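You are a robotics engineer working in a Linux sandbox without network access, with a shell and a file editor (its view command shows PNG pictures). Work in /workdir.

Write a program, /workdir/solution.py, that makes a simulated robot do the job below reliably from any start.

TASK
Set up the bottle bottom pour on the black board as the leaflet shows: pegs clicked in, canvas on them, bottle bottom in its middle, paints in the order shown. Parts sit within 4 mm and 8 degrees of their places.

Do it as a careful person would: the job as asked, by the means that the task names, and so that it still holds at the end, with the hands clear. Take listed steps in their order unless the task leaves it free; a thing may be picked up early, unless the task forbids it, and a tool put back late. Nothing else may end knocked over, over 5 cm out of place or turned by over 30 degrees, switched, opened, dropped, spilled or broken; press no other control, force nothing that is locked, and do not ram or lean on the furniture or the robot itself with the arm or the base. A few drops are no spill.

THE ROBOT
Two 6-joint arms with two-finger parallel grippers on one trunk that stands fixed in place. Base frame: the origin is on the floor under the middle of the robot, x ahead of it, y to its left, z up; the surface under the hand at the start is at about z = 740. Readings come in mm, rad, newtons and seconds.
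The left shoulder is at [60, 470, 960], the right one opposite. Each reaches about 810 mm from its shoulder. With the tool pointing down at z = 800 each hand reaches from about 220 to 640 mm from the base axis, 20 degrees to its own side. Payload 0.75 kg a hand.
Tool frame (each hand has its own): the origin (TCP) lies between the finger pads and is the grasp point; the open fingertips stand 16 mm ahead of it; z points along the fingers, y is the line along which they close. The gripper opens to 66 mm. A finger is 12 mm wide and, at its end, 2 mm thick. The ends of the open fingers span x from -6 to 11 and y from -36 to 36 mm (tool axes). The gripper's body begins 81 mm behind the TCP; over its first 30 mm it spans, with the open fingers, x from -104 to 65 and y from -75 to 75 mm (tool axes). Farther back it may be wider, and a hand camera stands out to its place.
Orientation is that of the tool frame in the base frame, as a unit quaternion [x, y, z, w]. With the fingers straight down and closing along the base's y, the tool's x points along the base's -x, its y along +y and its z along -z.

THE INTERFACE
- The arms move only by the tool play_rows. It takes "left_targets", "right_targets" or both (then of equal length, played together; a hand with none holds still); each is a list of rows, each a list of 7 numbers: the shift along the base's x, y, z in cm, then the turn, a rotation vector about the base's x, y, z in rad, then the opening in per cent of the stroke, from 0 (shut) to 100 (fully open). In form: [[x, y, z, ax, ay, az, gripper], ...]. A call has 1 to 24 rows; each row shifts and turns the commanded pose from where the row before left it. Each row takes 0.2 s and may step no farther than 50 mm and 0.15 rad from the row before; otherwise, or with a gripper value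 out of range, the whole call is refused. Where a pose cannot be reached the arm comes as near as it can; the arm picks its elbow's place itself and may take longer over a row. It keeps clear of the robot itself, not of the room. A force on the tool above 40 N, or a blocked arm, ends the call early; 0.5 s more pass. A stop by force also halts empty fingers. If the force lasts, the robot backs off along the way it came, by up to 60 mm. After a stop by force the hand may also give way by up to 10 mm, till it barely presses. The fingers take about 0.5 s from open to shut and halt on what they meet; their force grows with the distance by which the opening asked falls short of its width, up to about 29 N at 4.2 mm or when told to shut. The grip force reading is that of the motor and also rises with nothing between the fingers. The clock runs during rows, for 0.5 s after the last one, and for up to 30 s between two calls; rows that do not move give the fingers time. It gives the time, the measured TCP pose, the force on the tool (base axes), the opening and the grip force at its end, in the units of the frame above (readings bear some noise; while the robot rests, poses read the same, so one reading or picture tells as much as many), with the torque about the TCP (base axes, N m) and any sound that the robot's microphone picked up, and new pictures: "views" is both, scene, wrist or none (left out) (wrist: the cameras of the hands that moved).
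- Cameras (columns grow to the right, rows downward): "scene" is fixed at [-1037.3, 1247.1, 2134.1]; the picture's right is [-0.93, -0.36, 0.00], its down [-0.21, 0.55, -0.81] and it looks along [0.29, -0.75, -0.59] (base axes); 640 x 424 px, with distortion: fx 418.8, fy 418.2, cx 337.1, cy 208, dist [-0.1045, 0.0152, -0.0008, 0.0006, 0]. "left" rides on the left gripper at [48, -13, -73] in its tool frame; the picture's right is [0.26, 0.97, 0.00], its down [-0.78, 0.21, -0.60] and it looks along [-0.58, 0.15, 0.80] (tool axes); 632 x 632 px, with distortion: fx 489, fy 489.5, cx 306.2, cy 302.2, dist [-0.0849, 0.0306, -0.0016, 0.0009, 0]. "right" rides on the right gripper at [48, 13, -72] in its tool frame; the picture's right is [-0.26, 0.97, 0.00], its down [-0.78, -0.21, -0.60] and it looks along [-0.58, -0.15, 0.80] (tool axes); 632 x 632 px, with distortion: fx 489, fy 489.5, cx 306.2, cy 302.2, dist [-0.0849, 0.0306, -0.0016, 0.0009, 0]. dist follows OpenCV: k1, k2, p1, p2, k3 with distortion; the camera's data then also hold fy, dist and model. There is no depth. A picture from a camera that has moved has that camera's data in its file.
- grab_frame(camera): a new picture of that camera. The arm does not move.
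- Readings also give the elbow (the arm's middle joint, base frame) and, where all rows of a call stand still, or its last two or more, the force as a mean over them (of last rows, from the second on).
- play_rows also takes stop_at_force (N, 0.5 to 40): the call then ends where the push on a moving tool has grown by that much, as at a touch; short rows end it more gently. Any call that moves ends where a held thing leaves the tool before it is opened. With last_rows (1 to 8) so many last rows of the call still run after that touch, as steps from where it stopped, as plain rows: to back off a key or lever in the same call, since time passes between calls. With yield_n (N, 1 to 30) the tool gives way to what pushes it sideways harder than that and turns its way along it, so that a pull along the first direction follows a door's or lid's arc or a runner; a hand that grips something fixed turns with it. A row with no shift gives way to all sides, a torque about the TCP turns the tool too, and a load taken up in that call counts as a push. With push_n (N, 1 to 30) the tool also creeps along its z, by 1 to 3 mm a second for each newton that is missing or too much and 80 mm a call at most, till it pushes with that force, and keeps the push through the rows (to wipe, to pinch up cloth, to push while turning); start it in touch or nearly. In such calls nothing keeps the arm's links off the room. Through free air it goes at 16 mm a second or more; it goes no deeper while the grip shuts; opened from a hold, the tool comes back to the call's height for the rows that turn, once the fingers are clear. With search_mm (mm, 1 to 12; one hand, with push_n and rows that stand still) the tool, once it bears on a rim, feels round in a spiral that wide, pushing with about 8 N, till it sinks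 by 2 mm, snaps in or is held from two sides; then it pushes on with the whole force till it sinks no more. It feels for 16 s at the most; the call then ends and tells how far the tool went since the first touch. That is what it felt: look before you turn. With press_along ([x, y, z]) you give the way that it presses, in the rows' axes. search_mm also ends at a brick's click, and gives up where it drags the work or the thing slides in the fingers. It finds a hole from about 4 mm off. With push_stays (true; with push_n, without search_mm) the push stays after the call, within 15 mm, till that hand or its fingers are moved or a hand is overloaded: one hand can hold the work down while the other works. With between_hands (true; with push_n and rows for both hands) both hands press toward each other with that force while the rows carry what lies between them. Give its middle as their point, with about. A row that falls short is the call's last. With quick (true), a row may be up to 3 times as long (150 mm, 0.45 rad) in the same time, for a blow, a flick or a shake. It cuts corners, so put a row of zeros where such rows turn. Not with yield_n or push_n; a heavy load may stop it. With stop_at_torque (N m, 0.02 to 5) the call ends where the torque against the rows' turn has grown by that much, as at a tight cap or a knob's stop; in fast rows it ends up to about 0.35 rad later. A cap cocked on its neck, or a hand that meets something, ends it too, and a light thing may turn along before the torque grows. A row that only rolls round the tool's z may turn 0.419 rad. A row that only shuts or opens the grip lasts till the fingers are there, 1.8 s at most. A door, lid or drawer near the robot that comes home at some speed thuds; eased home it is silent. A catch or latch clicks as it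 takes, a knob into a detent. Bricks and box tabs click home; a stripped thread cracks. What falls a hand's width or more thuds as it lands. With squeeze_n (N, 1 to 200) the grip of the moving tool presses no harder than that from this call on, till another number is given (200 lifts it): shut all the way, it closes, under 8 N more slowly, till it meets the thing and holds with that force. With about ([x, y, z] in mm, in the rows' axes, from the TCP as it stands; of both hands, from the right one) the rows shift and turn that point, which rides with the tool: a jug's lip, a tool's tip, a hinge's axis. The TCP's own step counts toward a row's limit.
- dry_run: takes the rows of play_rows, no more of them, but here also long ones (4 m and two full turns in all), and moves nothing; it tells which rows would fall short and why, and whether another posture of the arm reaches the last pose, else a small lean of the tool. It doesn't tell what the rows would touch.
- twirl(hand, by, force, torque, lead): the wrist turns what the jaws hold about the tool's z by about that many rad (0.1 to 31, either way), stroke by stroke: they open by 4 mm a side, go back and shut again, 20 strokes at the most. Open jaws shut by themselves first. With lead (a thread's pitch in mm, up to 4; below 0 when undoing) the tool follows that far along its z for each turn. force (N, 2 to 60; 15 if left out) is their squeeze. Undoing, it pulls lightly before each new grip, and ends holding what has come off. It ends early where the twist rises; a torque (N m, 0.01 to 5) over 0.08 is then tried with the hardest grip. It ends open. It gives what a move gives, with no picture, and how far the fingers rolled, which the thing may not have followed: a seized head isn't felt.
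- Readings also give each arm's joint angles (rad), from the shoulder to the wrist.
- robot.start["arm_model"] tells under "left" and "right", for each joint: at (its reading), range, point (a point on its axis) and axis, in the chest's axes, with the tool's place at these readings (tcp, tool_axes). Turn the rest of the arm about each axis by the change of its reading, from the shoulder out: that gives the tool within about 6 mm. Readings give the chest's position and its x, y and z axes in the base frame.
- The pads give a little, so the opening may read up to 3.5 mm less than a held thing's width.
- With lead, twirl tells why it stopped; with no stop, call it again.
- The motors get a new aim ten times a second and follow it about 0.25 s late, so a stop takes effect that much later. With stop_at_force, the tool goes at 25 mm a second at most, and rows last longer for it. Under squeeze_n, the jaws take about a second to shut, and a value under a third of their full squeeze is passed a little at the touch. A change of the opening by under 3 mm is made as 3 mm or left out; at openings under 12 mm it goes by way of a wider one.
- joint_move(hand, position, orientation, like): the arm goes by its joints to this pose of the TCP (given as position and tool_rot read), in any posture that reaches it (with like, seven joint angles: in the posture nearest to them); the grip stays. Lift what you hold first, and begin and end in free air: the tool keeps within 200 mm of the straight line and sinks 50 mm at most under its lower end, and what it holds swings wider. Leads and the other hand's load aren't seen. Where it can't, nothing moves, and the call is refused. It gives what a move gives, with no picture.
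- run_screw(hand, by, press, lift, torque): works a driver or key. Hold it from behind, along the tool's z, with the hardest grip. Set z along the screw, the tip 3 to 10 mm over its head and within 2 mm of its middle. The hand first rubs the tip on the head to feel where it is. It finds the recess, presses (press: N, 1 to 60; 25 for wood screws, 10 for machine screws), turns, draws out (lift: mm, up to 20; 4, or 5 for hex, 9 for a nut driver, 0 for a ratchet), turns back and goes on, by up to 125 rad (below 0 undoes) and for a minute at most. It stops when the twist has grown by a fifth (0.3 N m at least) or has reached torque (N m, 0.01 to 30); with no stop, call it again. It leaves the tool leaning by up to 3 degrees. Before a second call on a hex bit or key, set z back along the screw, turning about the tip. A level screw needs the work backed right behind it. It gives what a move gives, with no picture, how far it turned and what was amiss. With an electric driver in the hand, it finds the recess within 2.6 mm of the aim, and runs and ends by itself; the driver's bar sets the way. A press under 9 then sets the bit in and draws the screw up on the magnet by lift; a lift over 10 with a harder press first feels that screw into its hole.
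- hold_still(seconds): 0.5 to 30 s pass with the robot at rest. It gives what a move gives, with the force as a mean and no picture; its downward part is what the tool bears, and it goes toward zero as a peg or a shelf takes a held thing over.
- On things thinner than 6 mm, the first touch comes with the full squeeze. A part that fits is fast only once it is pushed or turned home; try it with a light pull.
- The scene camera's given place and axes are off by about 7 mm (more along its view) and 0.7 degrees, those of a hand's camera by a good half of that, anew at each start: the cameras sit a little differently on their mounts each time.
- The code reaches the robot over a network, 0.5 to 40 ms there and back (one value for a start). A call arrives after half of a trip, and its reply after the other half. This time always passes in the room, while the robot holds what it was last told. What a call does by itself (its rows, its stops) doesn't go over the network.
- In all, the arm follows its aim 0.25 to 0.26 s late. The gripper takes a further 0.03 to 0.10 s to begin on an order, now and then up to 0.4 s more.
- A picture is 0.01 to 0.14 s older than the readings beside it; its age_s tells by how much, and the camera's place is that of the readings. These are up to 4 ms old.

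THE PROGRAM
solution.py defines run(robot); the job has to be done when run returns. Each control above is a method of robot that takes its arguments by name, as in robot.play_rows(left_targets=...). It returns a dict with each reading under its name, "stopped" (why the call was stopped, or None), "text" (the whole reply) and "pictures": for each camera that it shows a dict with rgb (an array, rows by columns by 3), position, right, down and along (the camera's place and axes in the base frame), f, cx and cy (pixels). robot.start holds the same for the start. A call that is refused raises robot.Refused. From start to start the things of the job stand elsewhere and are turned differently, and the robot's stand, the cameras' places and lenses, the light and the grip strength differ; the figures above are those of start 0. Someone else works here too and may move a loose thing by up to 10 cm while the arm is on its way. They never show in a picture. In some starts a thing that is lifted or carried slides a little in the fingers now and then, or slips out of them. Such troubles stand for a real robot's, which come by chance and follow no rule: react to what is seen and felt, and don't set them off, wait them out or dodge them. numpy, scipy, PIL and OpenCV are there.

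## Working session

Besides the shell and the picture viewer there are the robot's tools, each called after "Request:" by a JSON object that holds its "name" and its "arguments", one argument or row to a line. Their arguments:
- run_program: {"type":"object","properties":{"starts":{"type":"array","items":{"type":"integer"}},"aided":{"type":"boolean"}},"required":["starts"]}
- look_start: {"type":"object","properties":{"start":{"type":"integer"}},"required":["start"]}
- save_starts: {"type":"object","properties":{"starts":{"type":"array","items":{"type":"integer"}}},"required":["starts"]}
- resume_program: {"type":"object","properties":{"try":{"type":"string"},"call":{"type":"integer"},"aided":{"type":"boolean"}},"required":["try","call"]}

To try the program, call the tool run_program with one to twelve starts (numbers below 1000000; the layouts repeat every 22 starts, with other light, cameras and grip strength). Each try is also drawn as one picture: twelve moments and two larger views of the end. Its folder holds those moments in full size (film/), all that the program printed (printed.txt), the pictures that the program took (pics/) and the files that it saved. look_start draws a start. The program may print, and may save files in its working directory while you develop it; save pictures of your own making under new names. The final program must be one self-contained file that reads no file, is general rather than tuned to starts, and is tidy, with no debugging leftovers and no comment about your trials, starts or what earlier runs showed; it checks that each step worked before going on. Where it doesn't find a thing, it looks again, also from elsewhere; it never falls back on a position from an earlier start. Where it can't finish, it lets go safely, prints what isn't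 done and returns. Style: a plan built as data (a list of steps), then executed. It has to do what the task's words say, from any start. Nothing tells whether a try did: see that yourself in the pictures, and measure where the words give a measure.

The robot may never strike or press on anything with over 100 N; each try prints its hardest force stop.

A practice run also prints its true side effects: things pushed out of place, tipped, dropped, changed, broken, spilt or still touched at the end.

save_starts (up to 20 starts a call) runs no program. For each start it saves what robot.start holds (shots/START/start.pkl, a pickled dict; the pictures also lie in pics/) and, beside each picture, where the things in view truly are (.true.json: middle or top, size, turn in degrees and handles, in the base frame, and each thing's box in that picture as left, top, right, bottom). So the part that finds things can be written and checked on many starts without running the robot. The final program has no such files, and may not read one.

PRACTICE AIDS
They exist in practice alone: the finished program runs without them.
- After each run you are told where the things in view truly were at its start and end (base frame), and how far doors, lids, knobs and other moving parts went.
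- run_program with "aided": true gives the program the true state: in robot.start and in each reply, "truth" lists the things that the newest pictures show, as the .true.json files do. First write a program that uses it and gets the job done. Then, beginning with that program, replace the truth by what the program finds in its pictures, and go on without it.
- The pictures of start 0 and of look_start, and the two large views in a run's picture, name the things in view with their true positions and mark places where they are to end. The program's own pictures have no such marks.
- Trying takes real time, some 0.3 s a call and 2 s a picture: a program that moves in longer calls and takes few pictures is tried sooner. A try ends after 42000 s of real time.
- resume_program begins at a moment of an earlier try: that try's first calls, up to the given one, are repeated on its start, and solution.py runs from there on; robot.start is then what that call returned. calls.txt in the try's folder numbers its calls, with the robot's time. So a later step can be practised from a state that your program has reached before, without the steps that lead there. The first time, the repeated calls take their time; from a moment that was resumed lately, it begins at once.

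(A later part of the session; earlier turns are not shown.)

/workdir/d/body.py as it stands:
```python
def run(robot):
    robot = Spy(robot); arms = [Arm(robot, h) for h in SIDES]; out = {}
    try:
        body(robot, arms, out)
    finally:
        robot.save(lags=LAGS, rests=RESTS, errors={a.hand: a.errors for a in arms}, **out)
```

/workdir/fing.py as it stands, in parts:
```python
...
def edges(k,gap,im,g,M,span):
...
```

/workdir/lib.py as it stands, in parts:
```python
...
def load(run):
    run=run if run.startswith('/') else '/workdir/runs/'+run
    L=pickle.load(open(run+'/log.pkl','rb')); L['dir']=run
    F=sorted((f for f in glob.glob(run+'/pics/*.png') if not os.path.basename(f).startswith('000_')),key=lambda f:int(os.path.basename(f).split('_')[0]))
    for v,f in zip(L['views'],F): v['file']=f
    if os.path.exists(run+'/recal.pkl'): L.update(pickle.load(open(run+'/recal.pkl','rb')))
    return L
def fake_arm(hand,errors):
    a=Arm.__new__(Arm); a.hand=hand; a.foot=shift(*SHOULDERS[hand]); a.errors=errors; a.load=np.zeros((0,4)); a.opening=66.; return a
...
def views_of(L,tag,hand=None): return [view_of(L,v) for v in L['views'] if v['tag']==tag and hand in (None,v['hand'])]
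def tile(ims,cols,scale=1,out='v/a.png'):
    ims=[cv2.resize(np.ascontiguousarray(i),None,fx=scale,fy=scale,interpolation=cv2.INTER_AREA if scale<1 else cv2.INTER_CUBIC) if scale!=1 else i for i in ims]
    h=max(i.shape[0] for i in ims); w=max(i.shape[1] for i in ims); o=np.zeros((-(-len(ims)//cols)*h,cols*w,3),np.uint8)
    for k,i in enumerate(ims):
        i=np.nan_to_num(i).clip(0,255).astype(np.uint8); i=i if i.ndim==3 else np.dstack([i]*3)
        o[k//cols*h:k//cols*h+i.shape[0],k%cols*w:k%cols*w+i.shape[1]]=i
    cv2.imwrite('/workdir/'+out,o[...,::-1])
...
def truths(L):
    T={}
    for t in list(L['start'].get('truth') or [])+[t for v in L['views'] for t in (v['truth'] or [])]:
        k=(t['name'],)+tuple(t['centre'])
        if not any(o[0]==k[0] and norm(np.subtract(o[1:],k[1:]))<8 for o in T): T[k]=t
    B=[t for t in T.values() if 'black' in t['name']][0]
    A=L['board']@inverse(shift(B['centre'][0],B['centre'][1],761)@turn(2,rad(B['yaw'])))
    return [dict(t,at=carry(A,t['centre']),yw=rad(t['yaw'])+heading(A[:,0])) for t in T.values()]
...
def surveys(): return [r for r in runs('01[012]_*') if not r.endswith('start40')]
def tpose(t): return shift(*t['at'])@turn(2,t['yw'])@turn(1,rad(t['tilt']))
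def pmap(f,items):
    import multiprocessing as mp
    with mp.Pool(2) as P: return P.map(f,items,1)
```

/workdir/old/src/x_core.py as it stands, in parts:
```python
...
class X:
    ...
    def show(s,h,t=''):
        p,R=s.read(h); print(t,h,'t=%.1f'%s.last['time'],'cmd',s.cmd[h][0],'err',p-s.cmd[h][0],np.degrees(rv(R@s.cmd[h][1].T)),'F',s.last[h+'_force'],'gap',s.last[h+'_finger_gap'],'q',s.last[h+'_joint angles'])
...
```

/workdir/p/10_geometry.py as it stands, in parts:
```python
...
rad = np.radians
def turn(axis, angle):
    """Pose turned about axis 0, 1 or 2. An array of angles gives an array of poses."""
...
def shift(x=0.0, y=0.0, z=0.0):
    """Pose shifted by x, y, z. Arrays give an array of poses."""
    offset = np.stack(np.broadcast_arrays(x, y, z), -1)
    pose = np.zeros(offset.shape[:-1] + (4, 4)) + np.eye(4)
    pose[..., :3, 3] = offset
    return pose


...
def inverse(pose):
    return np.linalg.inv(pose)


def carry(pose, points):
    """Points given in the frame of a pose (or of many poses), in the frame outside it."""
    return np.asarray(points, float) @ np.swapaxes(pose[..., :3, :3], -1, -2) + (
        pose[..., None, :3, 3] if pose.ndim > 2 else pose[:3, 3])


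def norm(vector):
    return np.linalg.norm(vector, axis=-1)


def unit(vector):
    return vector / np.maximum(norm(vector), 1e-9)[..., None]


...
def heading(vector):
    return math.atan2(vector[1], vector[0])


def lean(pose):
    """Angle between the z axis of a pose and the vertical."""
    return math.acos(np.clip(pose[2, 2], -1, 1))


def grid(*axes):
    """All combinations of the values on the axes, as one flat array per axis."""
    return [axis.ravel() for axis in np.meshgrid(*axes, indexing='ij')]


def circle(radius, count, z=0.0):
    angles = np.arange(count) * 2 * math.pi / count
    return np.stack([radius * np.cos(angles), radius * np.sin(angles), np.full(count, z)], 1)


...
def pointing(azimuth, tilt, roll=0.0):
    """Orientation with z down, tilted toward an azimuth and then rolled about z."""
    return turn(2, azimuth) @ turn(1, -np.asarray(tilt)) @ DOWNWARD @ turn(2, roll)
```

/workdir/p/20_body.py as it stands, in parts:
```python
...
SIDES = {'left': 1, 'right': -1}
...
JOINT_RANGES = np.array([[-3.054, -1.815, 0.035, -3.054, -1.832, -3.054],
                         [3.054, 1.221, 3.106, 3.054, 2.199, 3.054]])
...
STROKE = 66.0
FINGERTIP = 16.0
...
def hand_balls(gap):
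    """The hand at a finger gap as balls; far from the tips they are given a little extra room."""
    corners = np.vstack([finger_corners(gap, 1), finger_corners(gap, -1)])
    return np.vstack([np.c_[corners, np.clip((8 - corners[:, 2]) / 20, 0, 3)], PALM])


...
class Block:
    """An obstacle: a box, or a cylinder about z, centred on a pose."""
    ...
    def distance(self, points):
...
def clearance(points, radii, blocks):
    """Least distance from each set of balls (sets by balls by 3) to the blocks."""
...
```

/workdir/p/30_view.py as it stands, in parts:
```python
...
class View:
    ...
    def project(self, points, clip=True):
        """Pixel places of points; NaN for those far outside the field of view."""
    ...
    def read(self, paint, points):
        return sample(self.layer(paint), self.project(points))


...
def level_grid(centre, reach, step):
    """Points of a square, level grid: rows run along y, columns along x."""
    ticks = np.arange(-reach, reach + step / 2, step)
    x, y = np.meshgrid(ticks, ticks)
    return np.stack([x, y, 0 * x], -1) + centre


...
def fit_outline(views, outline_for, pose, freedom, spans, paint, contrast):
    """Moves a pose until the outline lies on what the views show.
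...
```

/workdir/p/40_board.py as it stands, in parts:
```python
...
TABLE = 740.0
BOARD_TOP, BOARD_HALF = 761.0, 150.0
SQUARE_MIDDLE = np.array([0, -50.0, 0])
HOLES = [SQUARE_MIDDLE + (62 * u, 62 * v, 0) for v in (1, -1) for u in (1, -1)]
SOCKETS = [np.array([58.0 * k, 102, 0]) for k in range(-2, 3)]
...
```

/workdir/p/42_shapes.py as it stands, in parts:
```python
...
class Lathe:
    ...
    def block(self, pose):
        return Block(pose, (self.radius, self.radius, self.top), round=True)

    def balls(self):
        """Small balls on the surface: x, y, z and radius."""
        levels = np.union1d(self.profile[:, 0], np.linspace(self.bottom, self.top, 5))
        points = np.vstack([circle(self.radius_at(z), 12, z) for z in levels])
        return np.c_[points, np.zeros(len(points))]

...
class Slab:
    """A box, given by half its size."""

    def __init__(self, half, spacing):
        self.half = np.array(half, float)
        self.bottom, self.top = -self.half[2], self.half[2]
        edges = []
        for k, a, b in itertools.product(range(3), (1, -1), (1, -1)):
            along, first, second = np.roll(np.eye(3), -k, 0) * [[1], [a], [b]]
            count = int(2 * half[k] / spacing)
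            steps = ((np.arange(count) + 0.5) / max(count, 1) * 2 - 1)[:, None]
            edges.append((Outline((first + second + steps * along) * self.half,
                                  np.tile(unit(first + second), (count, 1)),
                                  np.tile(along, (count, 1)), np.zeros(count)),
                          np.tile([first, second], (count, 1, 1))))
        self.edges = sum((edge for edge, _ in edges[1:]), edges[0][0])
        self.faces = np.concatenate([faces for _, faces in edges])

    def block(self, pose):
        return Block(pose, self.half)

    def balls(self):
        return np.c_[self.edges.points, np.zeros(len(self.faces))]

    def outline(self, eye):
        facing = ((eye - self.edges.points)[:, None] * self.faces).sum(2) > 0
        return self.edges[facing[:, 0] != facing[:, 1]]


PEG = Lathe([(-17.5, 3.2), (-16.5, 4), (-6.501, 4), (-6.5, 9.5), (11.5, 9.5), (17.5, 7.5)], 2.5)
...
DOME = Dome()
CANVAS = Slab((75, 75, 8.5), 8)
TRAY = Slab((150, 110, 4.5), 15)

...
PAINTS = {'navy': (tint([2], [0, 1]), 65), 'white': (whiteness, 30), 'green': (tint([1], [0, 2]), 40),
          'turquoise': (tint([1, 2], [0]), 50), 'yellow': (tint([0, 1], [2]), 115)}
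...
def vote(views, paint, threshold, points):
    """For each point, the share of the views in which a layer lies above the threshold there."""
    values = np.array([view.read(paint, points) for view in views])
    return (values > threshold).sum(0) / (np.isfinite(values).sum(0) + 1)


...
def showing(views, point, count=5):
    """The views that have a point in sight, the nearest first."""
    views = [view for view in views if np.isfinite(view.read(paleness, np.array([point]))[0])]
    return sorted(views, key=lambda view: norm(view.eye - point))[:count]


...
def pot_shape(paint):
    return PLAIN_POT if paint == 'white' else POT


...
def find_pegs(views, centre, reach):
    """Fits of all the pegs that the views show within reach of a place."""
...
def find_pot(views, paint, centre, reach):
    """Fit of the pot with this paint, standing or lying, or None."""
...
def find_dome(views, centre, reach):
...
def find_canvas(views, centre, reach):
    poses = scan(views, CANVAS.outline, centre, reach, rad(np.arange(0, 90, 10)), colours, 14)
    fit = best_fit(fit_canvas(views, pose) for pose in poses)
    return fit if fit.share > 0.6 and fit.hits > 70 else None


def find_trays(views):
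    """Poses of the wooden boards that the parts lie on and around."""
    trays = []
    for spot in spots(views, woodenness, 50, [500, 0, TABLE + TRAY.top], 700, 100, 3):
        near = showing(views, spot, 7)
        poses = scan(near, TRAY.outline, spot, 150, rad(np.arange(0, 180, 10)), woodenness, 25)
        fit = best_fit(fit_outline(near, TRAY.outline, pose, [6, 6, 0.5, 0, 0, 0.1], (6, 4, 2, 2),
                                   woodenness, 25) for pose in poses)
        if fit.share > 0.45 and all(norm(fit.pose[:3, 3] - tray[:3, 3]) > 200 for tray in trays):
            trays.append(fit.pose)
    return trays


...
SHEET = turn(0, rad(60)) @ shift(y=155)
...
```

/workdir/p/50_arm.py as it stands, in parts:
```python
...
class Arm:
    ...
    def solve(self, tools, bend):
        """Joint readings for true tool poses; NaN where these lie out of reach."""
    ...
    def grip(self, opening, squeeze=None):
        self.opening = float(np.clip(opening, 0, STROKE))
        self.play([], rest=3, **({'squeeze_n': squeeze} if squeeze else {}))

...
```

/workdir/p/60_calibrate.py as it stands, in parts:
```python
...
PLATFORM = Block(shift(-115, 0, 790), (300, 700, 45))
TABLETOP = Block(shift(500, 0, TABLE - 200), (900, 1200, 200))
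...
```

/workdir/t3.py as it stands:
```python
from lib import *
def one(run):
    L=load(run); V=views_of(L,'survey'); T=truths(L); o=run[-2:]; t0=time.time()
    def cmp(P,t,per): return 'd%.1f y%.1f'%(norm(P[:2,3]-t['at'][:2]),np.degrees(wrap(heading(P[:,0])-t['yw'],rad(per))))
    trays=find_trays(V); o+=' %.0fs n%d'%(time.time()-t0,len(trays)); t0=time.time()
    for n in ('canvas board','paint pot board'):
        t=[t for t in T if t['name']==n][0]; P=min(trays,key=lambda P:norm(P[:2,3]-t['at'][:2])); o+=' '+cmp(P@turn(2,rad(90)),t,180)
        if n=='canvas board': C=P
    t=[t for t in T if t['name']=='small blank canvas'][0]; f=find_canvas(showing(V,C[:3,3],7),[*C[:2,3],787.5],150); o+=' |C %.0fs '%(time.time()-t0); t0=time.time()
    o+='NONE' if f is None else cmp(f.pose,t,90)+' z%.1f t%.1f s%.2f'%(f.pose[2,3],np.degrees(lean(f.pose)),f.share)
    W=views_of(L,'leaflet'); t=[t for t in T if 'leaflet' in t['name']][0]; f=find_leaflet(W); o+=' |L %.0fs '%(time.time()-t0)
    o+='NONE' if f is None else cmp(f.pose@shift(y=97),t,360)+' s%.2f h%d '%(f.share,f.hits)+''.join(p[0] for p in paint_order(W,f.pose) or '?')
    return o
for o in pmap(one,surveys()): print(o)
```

```bash
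cd /workdir && sed -i 's/P=min(trays,key=/P=min(trays or [shift()],key=/' t3.py && OMP_NUM_THREADS=1 python t3.py
```

```text
t0 1s n2 d2.9 y-0.7 d1.4 y-0.2 |C 1s d3.4 y-0.6 z786.7 t0.9 s0.82 |L 1s d0.3 y-0.8 s1.00 h223 nwtgy
23 2s n2 d5.8 y-0.3 d1.6 y-0.6 |C 1s d7.0 y-0.2 z787.2 t0.6 s0.67 |L 1s d3.2 y-0.5 s0.99 h160 nwtgy
24 2s n2 d1.3 y0.5 d3.0 y0.3 |C 1s d1.3 y0.5 z786.5 t0.7 s0.90 |L 1s NONE
25 1s n2 d0.4 y-0.3 d3.9 y0.3 |C 0s d1.0 y-0.1 z786.2 t0.7 s0.93 |L 1s d2.9 y0.3 s1.00 h144 nwtgy
26 2s n2 d2.1 y0.2 d1.8 y-0.2 |C 0s d3.0 y0.3 z786.9 t0.9 s0.84 |L 1s d0.6 y0.2 s0.99 h190 nwtgy
27 2s n3 d3.2 y-0.1 d3.2 y-0.3 |C 1s d3.6 y-0.1 z786.5 t0.7 s0.86 |L 1s NONE
28 2s n2 d2.8 y-0.3 d0.8 y-0.2 |C 1s d3.4 y-0.2 z787.3 t0.5 s0.86 |L 1s d1.2 y-0.7 s1.00 h275 nwtgy
29 2s n2 d0.9 y0.2 d3.0 y-0.0 |C 1s d2.6 y0.1 z786.4 t0.7 s0.89 |L 1s NONE
30 1s n2 d2.0 y-0.3 d0.4 y-0.5 |C 1s d2.6 y-0.2 z787.2 t0.8 s0.95 |L 1s d1.6 y-0.5 s0.98 h225 nwtgy
31 2s n2 d2.8 y0.2 d1.6 y-0.1 |C 1s d3.6 y0.3 z786.7 t0.6 s0.93 |L 1s d10.8 y-1.5 s0.98 h135 nwtgy
32 1s n2 d2.0 y-0.4 d2.8 y0.2 |C 1s d2.8 y-0.4 z785.7 t0.5 s0.78 |L 1s NONE
33 2s n0 d571.4 y-1.7 d530.6 y-3.7 |C 0s NONE |L 1s d2.3 y0.0 s0.77 h191 nwtgy
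34 1s n2 d2.3 y-0.0 d2.7 y0.0 |C 0s d2.8 y-0.1 z787.0 t0.7 s0.86 |L 1s d3.9 y0.0 s0.99 h274 nwtgy
35 2s n2 d2.3 y-0.1 d1.7 y0.1 |C 0s d3.1 y-0.0 z786.7 t0.6 s0.86 |L 1s d1.1 y0.4 s1.00 h162 nwtgy
36 2s n2 d4.0 y-0.2 d0.4 y-0.4 |C 0s d5.0 y-0.2 z785.7 t0.6 s0.94 |L 1s d0.5 y-0.4 s1.00 h258 nwtgy
37 2s n2 d4.4 y-0.4 d0.5 y-0.8 |C 0s d5.5 y-0.2 z786.6 t0.9 s0.91 |L 1s d1.4 y-1.0 s1.00 h107 nwtgy
38 2s n2 d0.8 y-0.4 d3.7 y-0.0 |C 0s d1.3 y-0.3 z786.5 t0.3 s0.83 |L 1s d4.1 y-0.4 s1.00 h152 nwtgy
39 2s n2 d0.4 y0.4 d4.7 y0.5 |C 0s d1.0 y0.4 z787.8 t0.8 s0.90 |L 1s d3.5 y0.5 s1.00 h146 nwtgy
41 2s n2 d3.0 y-0.2 d1.8 y0.1 |C 1s d3.4 y-0.2 z787.2 t0.8 s0.95 |L 1s d0.4 y0.4 s0.83 h227 nwtgy
42 2s n2 d1.4 y0.0 d3.4 y-0.4 |C 1s d2.4 y0.0 z786.0 t0.7 s0.86 |L 1s d2.2 y-0.3 s1.00 h275 nwtgy
43 2s n2 d1.3 y0.7 d4.1 y0.0 |C 1s d1.2 y0.7 z787.6 t0.9 s0.80 |L 1s d3.7 y-0.0 s0.99 h229 nwtgy
```

```bash
cd /workdir && python - <<'E'
s=open('p/42_shapes.py').read()
s=s.replace('''    """A box, given by half its size."""

    def __init__(self, half, spacing):
        self.half = np.array(half, float)''','''    """A box, given by half its size. Its outline has the inner edges only if these show."""

    def __init__(self, half, spacing, inner_edges):
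        self.half, self.inner_edges = np.array(half, float), inner_edges''')
s=s.replace("return self.edges[facing[:, 0] != facing[:, 1]]","return self.edges[facing.any(1) if self.inner_edges else facing[:, 0] != facing[:, 1]]")
s=s.replace("Slab((75, 75, 8.5), 8)","Slab((75, 75, 8.5), 8, True)").replace("Slab((150, 110, 4.5), 15)","Slab((150, 110, 4.5), 15, False)")
s=s.replace('''        if fit.share > 0.45 and all(norm(fit.pose[:3, 3] - tray[:3, 3]) > 200 for tray in trays):''','''        wood = vote(near, woodenness, 50, carry(fit.pose, level_grid(TRAY.top * Z, 100, 20))).mean()
        if fit.share > 0.45 and wood > 0.3 and all(norm(fit.pose[:3, 3] - tray[:3, 3]) > 200
                                                   for tray in trays):''')
open('p/42_shapes.py','w').write(s)
E
cat > p/70_parts.py <<'E'
# ------------------------------------------------------------------------------ the parts

PAD_X = 2.5


def grasps_along_axis(tilts, heights, bites, azimuths=(0,)):
    """Tool poses in a part's frame: the point bite mm behind the fingertips lies on its axis."""
    tilt, height, bite, azimuth, roll = grid(rad(tilts), heights, bites, rad(azimuths), (0, math.pi))
    grasps = shift(z=height) @ pointing(azimuth, tilt, roll) @ shift(-PAD_X, 0, bite - FINGERTIP)
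    return grasps, abs(height - heights[0]) / 10 + abs(bite - bites[0]) / 3


class Part:
    """A thing to be set in place: its shape, its last known pose and how it can be held."""
    symmetry = 0
    lying_tilt = None

    def __init__(self, name):
        self.name, self.pose, self.placed = name, None, False

    def tidied(self, pose):
        """A round part's pose, spun about its axis so that its y axis is level."""
        if self.symmetry:
            return pose
        return shift(*pose[:3, 3]) @ turn(2, heading(pose[:, 2])) @ turn(1, lean(pose))

    def spins(self, pose):
        """Turns about its own axis that leave the part looking the same, and their costs."""
        count = self.symmetry or 30
        if self.symmetry or abs(pose[2, 2]) > 0.9:
            return np.arange(count) * 2 * math.pi / count, np.zeros(count)
        spins = rad(np.arange(-40, 41, 10))
        return spins, 3 * abs(spins)


class Peg(Part):
    shape, width, squeeze, lying_tilt = PEG, 19.0, 200, rad(90)
    grasps, costs = grasps_along_axis([0, 15, 30, 34, 38, 42, 46, 50, 54, 58, 65, 75, 90, 105, 120,
                                       130, 140, 150, 165, 180], [6, 10], [6, 3.5])

    def fit(self, views, pose, freedom, spans):
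        return fit_outline(views, PEG.outline, pose, freedom, spans, redness, 25)

    def find(self, views, centre, reach):
        return find_pegs(views, centre, reach)


class Pot(Part):
    width, squeeze, lying_tilt = 47.0, 12, rad(83)

    def __init__(self, paint):
        super().__init__(f'{paint} paint')
        self.paint, self.shape = paint, pot_shape(paint)
        over_lid, over_costs = grasps_along_axis([0, 10, 20, 30], [20], [14])
        by_body, body_costs = grasps_along_axis([34, 38, 42, 46, 50, 54, 58, 65, 75, 90, 105, 120,
                                                 130, 140, 150], [4, 8], [12])
        self.grasps, self.costs = np.vstack([over_lid, by_body]), np.r_[over_costs, body_costs + 0.3]

    def fit(self, views, pose, freedom, spans):
        return fit_outline(views, self.shape.outline, pose, freedom, spans, colours, 14)

    def find(self, views, centre, reach):
        return [fit for fit in [find_pot(views, self.paint, centre, reach)] if fit]


class BottleBottom(Part):
    shape, width, squeeze, symmetry = DOME, 57.0, 5, 5
    grasps, costs = grasps_along_axis([0, 10, 20, 30, 40], [-5, -3], [4.5], range(0, 72, 12))

    def fit(self, views, pose, freedom, spans):
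        return fit_outline(views, DOME.outline, pose, freedom, spans, darkness, 25)

    def find(self, views, centre, reach):
        return [fit for fit in [find_dome(views, centre, reach)] if fit]


class Canvas(Part):
    """It is taken by its faces at an edge, the hand pitched just enough to clear the table."""
    shape, width, squeeze, symmetry = CANVAS, 17.0, 200, 4

    def __init__(self, name):
        super().__init__(name)
        pitch, aside, roll = grid(rad(np.arange(14, 40, 2)), [0, -24, 24, -32, 32],
                                  [-math.pi / 2, math.pi / 2])
        self.grasps = shift(-CANVAS.half[0] + 8, aside) @ pointing(0, math.pi / 2 - pitch, roll)
        self.costs = 10 * pitch + abs(aside) / 30

    def fit(self, views, pose, freedom, spans):
        return fit_outline(views, CANVAS.outline, pose, freedom, spans, colours, 14)

    def find(self, views, centre, reach):
        return [fit for fit in [find_canvas(views, centre, reach)] if fit]


# ------------------------------------------------------------------------------ the scene

class Scene:
    """What is known of the table: the boards, the leaflet and the parts."""

    def __init__(self, board):
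        self.board, self.trays, self.fixtures = board, [], []
        self.pegs = [Peg(f'peg {k + 1}') for k in range(len(HOLES))]
        self.canvas, self.dome = Canvas('canvas'), BottleBottom('bottle bottom')
        self.pots = {paint: Pot(paint) for paint in PAINTS}
        self.parts = [*self.pegs, self.canvas, self.dome, *self.pots.values()]

    def add_leaflet(self, leaflet):
        self.fixtures.append(Block(leaflet @ SHEET @ shift(z=-60), (213, 153, 62)))

    def add_stand(self):
        """The canvas lies on a cross on its tray, which has a rack at its other end."""
        tray = min(self.trays, key=lambda pose: norm(pose[:3, 3] - self.canvas.pose[:3, 3]))
        side = np.sign(carry(inverse(tray), self.canvas.pose[:3, 3])[0])
        self.fixtures += [Block(tray @ shift(-113 * side, 0, 6), (13.5, 85, 10.5)),
                          Block(tray @ shift(50 * side, 0, 15), (81, 10, 19)),
                          Block(tray @ shift(50 * side, 0, 15), (10, 81, 19))]

    def grounds(self):
        thickness = BOARD_TOP - TABLE
        return [TABLETOP, Block(self.board @ shift(z=-thickness), (BOARD_HALF, BOARD_HALF, thickness)),
                *map(TRAY.block, self.trays)]

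    def things(self, without=None):
        return [PLATFORM, *self.fixtures] + [part.shape.block(part.pose) for part in self.parts
                                             if part is not without and part.pose is not None]

    def blocks(self, without=None):
        return self.grounds() + self.things(without)

    def rested(self, part, pose):
        """A measured pose, set down on the ground where it lies within a hair of it."""
        pose = part.tidied(pose)
        gap = clearance(carry(pose, part.shape.balls()[:, :3])[None], 0, self.grounds())[0]
        return shift(z=-gap) @ pose if abs(gap) < 3.5 else pose

    def resting_places(self, part):
        """Poses on free, flat ground at which a part can be put down for a new grip."""
        spots = np.stack(grid(np.arange(350, 640, 45.0), np.arange(-400, 401, 45.0), [900]), 1)
        rims = spots[:, None] + circle(part.shape.radius + 17, 12)
        heights = np.max([np.where(block.distance(rims * [1, 1, 0] + block.pose[2, 3] * Z) < 0,
                                   block.pose[2, 3] + block.half[2], 0) for block in self.grounds()], 0)
        spots[:, 2] = heights[:, 0]
        pits = carry(self.board, SOCKETS + HOLES)
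        pit_radii = np.array([22] * len(SOCKETS) + [5] * len(HOLES))
        free = ((np.ptp(heights, axis=1) < 1)
                & (clearance(spots[:, None] + 25 * Z, 0, self.things(part)) > part.shape.radius + 14)
                & (norm(spots[:, None] - pits) > pit_radii + part.shape.radius + 8).all(1))
        return spots[free]


# ------------------------------------------------------------------------------ planning holds

HOVER = 45.0
SIDE_ROOM = 4.0


@dataclass
class Hold:
    """How an arm holds a part at some pose, and the way by which the hand comes and goes."""
    arm: Arm
    grasp: int
    pose: np.ndarray
    tool: np.ndarray
    way: np.ndarray
    hover: np.ndarray
    cost: float


def awkwardness(q):
    """Cost of postures near a stretched elbow, a straight wrist or an end stop."""
    to_stop = np.minimum(q - JOINT_RANGES[0], JOINT_RANGES[1] - q).min(-1)
    return (12 * np.clip(0.95 - q[..., 2], 0, 1) ** 2 + 25 * np.clip(0.55 - abs(q[..., 4]), 0, 1) ** 2
            + 4 * np.clip(0.25 - to_stop, 0, 1) + 0.1 * abs(q[..., 3]))


def holds_at(scene, arm, part, pose, grasps, from_above=False):
    """For each of the grasps that the arm can make on a part at this pose, the best hold."""
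    spins, spin_costs = part.spins(pose)
    spin, grasp = grid(np.arange(len(spins)), np.arange(len(grasps)))
    poses = pose @ turn(2, spins[spin])
    tools = poses @ grasps[grasp]
    downward = np.flatnonzero(tools[:, 2, 2] < -0.2)
    hand = hand_balls(min(part.width + 2 * SIDE_ROOM, STROKE) + 9 * (part is scene.canvas))
    grounds, things, best = scene.grounds(), scene.things(part), {}
    backward = -tools[downward, :3, 2]
    ways = [0 * backward + Z, backward, unit(backward * [1, 1, 0] + 0.15 * Z)]
    ways = ways[2:] if part is scene.canvas else ways[:1] if from_above else ways
    for way, bend in itertools.product(ways, (1, -1)):
        q = np.array([arm.solve(shift(*(way * away).T) @ tools[downward], bend)
                      for away in (0, HOVER / 3, HOVER)])
        fine = np.flatnonzero(abs(np.diff(q, axis=0)).max((0, 2)) < 0.6)
        fine = fine[arm.room(q[0, fine], grounds, hand) > 0.7]
        room = np.min([np.minimum(arm.room(step[fine], things, hand),
                                  arm.room(step[fine], grounds, hand) + 10 * (k == 0))
                       for k, step in enumerate(q)], 0)
        if way is not ways[0] or not from_above:
            start = np.vstack([part.shape.balls()[::2, :3]])
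            for away in (HOVER / 3, HOVER):
                body = carry(pose, start) + away * way[fine, None]
                room = np.minimum(room, clearance(body, 0, things + grounds) + 3)
        costs = (awkwardness(q[:, fine]).max(0) + spin_costs[spin[downward[fine]]]
                 + 0.25 * np.clip(10 - room, 0, None) + 0.5 * (1 - way[fine, 2])
                 + 0.6 * (1 + tools[downward[fine], 2, 2]))
        for k, cost in zip(fine[room > 1.5], costs[room > 1.5]):
            index = downward[k]
            if grasp[index] not in best or cost < best[grasp[index]].cost:
                best[grasp[index]] = Hold(arm, grasp[index], poses[index], tools[index], way[k],
                                          q[-1, k], cost)
    return best


def cheapest_move(part, sources, targets):
    """Of holds by arm and grasp at two poses, the pair that costs least: cost, first, second."""
    pairs = [(hold.cost + targets[arm][grasp].cost + part.costs[grasp], hold, targets[arm][grasp])
             for arm in sources for grasp, hold in sources[arm].items() if grasp in targets[arm]]
    return min(pairs, key=lambda pair: pair[0], default=(math.inf, None, None))
E
sed -i 's/    def room(self, q, blocks, balls=None):\n/&/' p/50_arm.py
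cat > world.py <<'E'
from lib import *
def world(run,fresh=False):
    L=load(run); arms=[fake_arm(h,L['errors'][h]) for h in SIDES]; S=Scene(L['board']); T=truths(L); V=views_of(L,'survey'); f=run+'/world.pkl'
    if fresh or not os.path.exists(f):
        W=dict(trays=find_trays(V),pegs=[x.pose for x in find_pegs(V,[480,0],700)],dome=find_dome(V,[480,0,761],700).pose)
        t=[t for t in T if t['name']=='small blank canvas'][0]; W['canvas']=find_canvas(showing(V,t['at'],7),t['at'],100).pose
        for p in PAINTS:
            x=find_pot(V,p,[480,0],700); t=[t for t in T if t['name'].startswith(p)][0]; W[p]=x.pose if x else tpose(t)
            if not x or norm(x.pose[:3,3]-t['at'])>9: print('miss',run,p)
        pickle.dump(W,open(f,'wb'))
    W=pickle.load(open(f,'rb')); S.trays=W['trays']; t=[t for t in T if 'leaflet' in t['name']][0]; S.add_leaflet(shift(*t['at'][:2],740)@turn(2,t['yw'])@shift(0,-97,0))
    for p,P in zip(S.parts,W['pegs']+[W['canvas'],W['dome']]+[W[p] for p in PAINTS]): p.pose=S.rested(p,P)
    S.add_stand(); return S,arms
def good(): return [r for r in surveys() if not r.endswith('33')]
E
cat > t3.py <<'E'
from world import *
def one(run):
    S,arms=world(run); o=run[-2:]+' '; t0=time.time()
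    goals=[S.board@shift(*h)@shift(z=6.5) for h in HOLES]+[S.board@shift(*SQUARE_MIDDLE)@shift(z=32.5),S.board@shift(*SQUARE_MIDDLE)@shift(z=53.5)]+[S.board@shift(*s)@shift(z=13) for s in SOCKETS]
    order=S.pegs+[S.canvas,S.dome]+[S.pots[p] for p in('navy','white','turquoise','green','yellow')]
    for p,g in zip(order,goals):
        A={a:holds_at(S,a,p,p.pose,p.grasps) for a in arms}; B={a:holds_at(S,a,p,g,p.grasps,True) for a in arms}
        c,h,k=cheapest_move(p,A,B); n=lambda H:min([h.cost for a in H for h in H[a].values()],default=99)
        o+='|%s %s'%(p.name[0],'%.0f'%c+('@%d'%(np.degrees(lean(h.tool))-90) if p is S.canvas else '') if h else '-(%.0f,%.0f)'%(n(A),n(B))); p.pose=g
    return o+' %.0fs'%(time.time()-t0)
for o in pmap(one,good()): print(o)
E
OMP_NUM_THREADS=1 python t3.py 2>&1 | tail -30
```

```text
t0 |p -(99,0)|p 1|p 1|p -(99,0)|c 8@23|b 1|n 4|w 1|t 0|g 0|y 0 12s
23 |p -(0,0)|p 1|p 1|p 0|c 9@27|b 2|n -(0,0)|w -(0,99)|t -(1,99)|g -(0,99)|y 1 9s
24 |p -(99,0)|p -(2,0)|p -(1,0)|p 2|c 8@23|b 2|n 4|w 1|t 0|g 0|y -(0,0) 11s
25 |p -(99,0)|p 2|p 1|p -(99,0)|c 9@24|b 1|n -(0,0)|w 1|t 0|g 0|y 0 11s
26 |p -(0,0)|p 4|p -(2,0)|p -(1,0)|c 9@23|b 2|n -(0,0)|w -(0,1)|t -(0,0)|g -(0,0)|y 0 10s
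27 |p 2|p 2|p -(0,0)|p -(1,0)|c 9@29|b 1|n 0|w 0|t 0|g 2|y -(0,1) 13s
28 |p -(1,0)|p -(0,0)|p -(99,0)|p 1|c 9@26|b 2|n -(1,0)|w -(0,0)|t -(0,3)|g -(0,99)|y 1 9s
29 |p 1|p 1|p 1|p 2|c -(99,1)|b 2|n -(99,0)|w -(0,1)|t -(3,3)|g 0|y 1 10s
30 |p -(1,0)|p 2|p -(99,0)|p -(0,0)|c 8@24|b 2|n -(1,0)|w -(0,0)|t -(0,2)|g 4|y 1 10s
31 |p -(99,0)|p 1|p -(0,0)|p 1|c 9@24|b 2|n -(0,0)|w -(0,0)|t 1|g 0|y 0 11s
32 |p -(99,0)|p 2|p 1|p -(3,0)|c 8@24|b 2|n -(0,0)|w 3|t 1|g 0|y 0 12s
34 |p -(99,0)|p 0|p 1|p -(99,0)|c 8@23|b 2|n -(0,0)|w -(0,0)|t 1|g 0|y -(0,0) 11s
35 |p -(0,0)|p 3|p -(1,0)|p 1|c 8@24|b 1|n 4|w 1|t 0|g 0|y 0 11s
36 |p 2|p -(0,0)|p -(0,0)|p 1|c 9@23|b 2|n -(0,0)|w -(0,0)|t 4|g 0|y 1 10s
37 |p -(0,0)|p 1|p 1|p -(1,0)|c 9@23|b 2|n -(0,1)|w -(0,99)|t 1|g 0|y 0 11s
38 |p 1|p -(1,0)|p -(99,0)|p -(2,0)|c 10@27|b 2|n 0|w 0|t 0|g 0|y 0 11s
39 |p -(0,0)|p 1|p -(2,0)|p 5|c 8@23|b 1|n 2|w 0|t 0|g 0|y 1 11s
41 |p -(0,0)|p 3|p 1|p 1|c 9@23|b 2|n 1|w -(0,0)|t 0|g 0|y 0 11s
42 |p -(4,0)|p -(99,0)|p -(0,0)|p 1|c 9@26|b 2|n -(0,0)|w -(0,4)|t -(0,99)|g -(0,99)|y 3 7s
43 |p 1|p 1|p 4|p 3|c 8@23|b 1|n -(0,0)|w 1|t 0|g 0|y 0 11s
```

```bash
cd /workdir && cat > t4.py <<'E'
from world import *
ims=[]
for run in good():
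    S,arms=world(run); a=arms[0]
    for p in S.pegs+[S.pots['navy']]*(run[-2:]=='29'):
        a=arms[p not in S.pegs]
        if holds_at(S,a,p,p.pose,p.grasps): continue
        sp,_=p.spins(p.pose); T=((p.pose@turn(2,sp))[:,None]@p.grasps[None]).reshape(-1,4,4); T=T[T[:,2,2]<-.2]; hb=hand_balls(p.width+8)
        g=clearance(carry(T,hb[:,:3]),hb[:,3],S.grounds()); t=clearance(carry(T,hb[:,:3]),hb[:,3],S.things(p)); ik=np.isfinite(a.solve(T,1)[:,0])|np.isfinite(a.solve(T,-1)[:,0])
        print(run[-2:],p.pose[:3,3].round(),'lean %d'%np.degrees(lean(p.pose)),'ik',ik.sum(),'g %.1f t %.1f both %.1f withik %.1f'%(g.max(),t.max(),np.minimum(g,t-.8).max(),np.minimum(g,t-.8)[ik].max()))
        L=load(run); v=showing(views_of(L,'survey'),p.pose[:3,3],1)[0]; c=v.project(p.pose[None,:3,3])[0]; ims.append(cv2.resize(cv2.getRectSubPix(v.rgb,(160,160),tuple(map(float,c))),None,fx=1.6,fy=1.6))
tile(ims,6)
E
OMP_NUM_THREADS=1 python t4.py 2>&1 | tail -30
```

```text
t0 [308. 346. 758.] lean 87 ik 1264 g 6.4 t 3.2 both 0.1 withik 0.1
t0 [523. 123. 750.] lean 90 ik 460 g 0.7 t 43.5 both 0.3 withik 0.2
24 [296. 250. 758.] lean 90 ik 1216 g 6.0 t 3.4 both 0.1 withik 0.1
25 [377. 187. 758.] lean 89 ik 1085 g 6.2 t 2.1 both -1.8 withik -1.8
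25 [329. 102. 750.] lean 87 ik 673 g -1.7 t 52.5 both -1.7 withik -1.7
28 [377. 442. 759.] lean 89 ik 1254 g 6.0 t 3.5 both -1.5 withik -1.5
29 [ 383. -284.  762.] lean 1 ik 1216 g 19.0 t 13.0 both 12.2 withik 12.2
30 [578. 259. 750.] lean 89 ik 482 g 0.8 t 37.2 both 0.8 withik 0.1
31 [368. 372. 758.] lean 89 ik 1280 g 6.1 t 3.5 both -1.1 withik -1.1
32 [302. 303. 757.] lean 89 ik 1264 g 6.0 t 4.0 both 0.3 withik 0.3
34 [279. 347. 750.] lean 90 ik 1272 g 1.2 t 15.7 both 0.6 withik 0.6
34 [310. 162. 750.] lean 88 ik 1053 g -3.5 t 39.9 both -3.5 withik -3.5
38 [335. 148. 759.] lean 88 ik 1050 g 6.2 t 4.4 both -0.3 withik -0.3
42 [718. 248. 750.] lean 88 ik 325 g 2.7 t 41.1 both 2.4 withik -2.6
```

View /workdir/v/a.png

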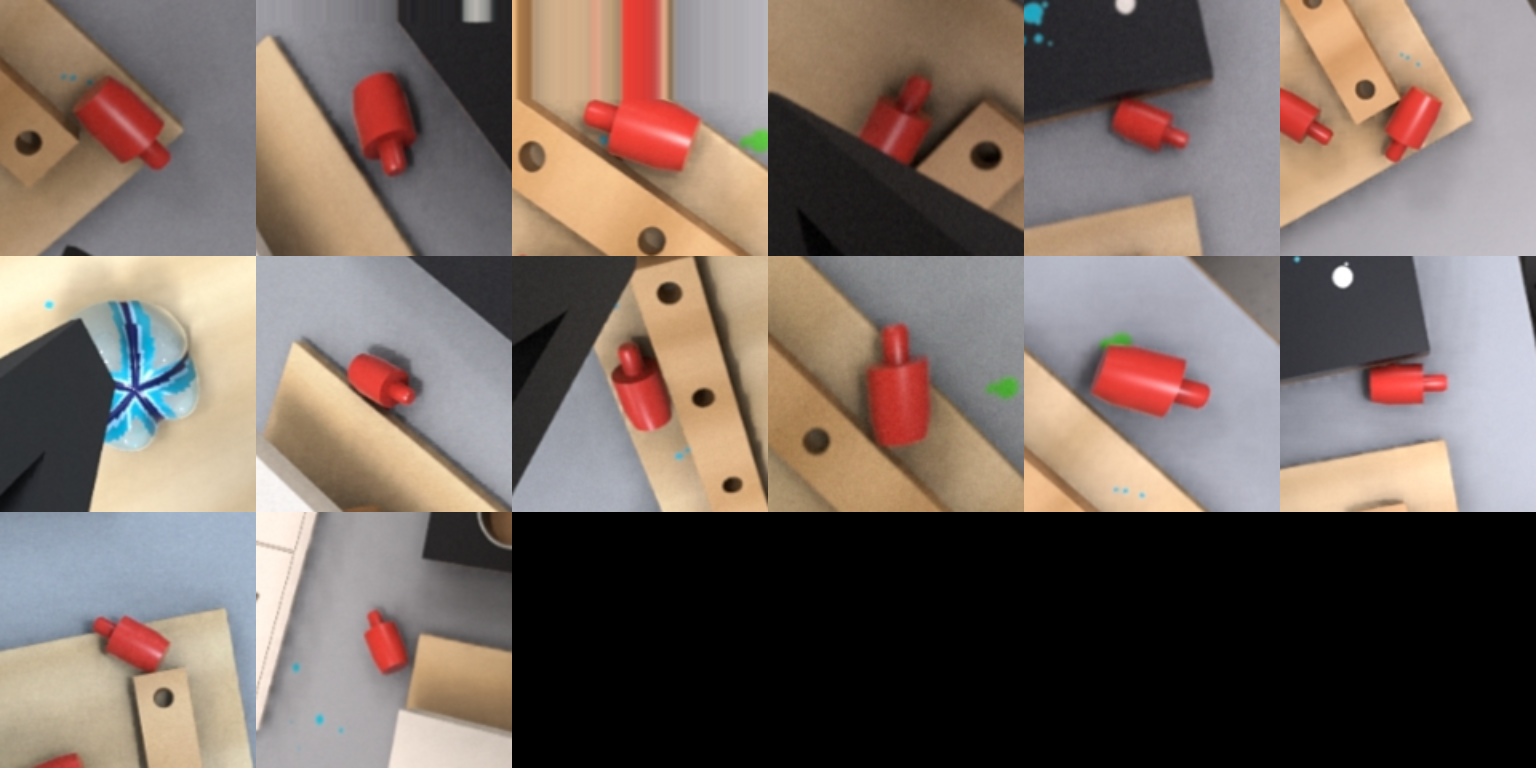

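```bash
cd /workdir; ls; wc -l p/*.py d/*.py; cat build.sh
```

```text
__pycache__
bfit.py
build.sh
cal.py
cal2.py
calchk.py
calx.py
calx2.py
d
dev.py
fing.py
fing2.py
lib.py
mont.py
old
p
pics
recal.py
runs
shots
solution.py
start0
t1.py
t2.py
t3.py
t4.py
tab.py
tab2.py
tc.py
v
world.py
  117 p/10_geometry.py
  103 p/20_body.py
  222 p/30_view.py
   44 p/40_board.py
  324 p/42_shapes.py
  215 p/50_arm.py
   57 p/60_calibrate.py
  216 p/70_parts.py
   22 d/bigcal.py
    6 d/body.py
   31 d/log.py
   37 d/survey.py
 1394 total
#!/bin/bash
# build.sh [dev files...]: solution.py = p/*.py + dev files
cd /workdir; cat p/*.py > solution.py; for f in "$@"; do cat d/$f.py >> solution.py; done; python -m py_compile solution.py && wc -l solution.py
```

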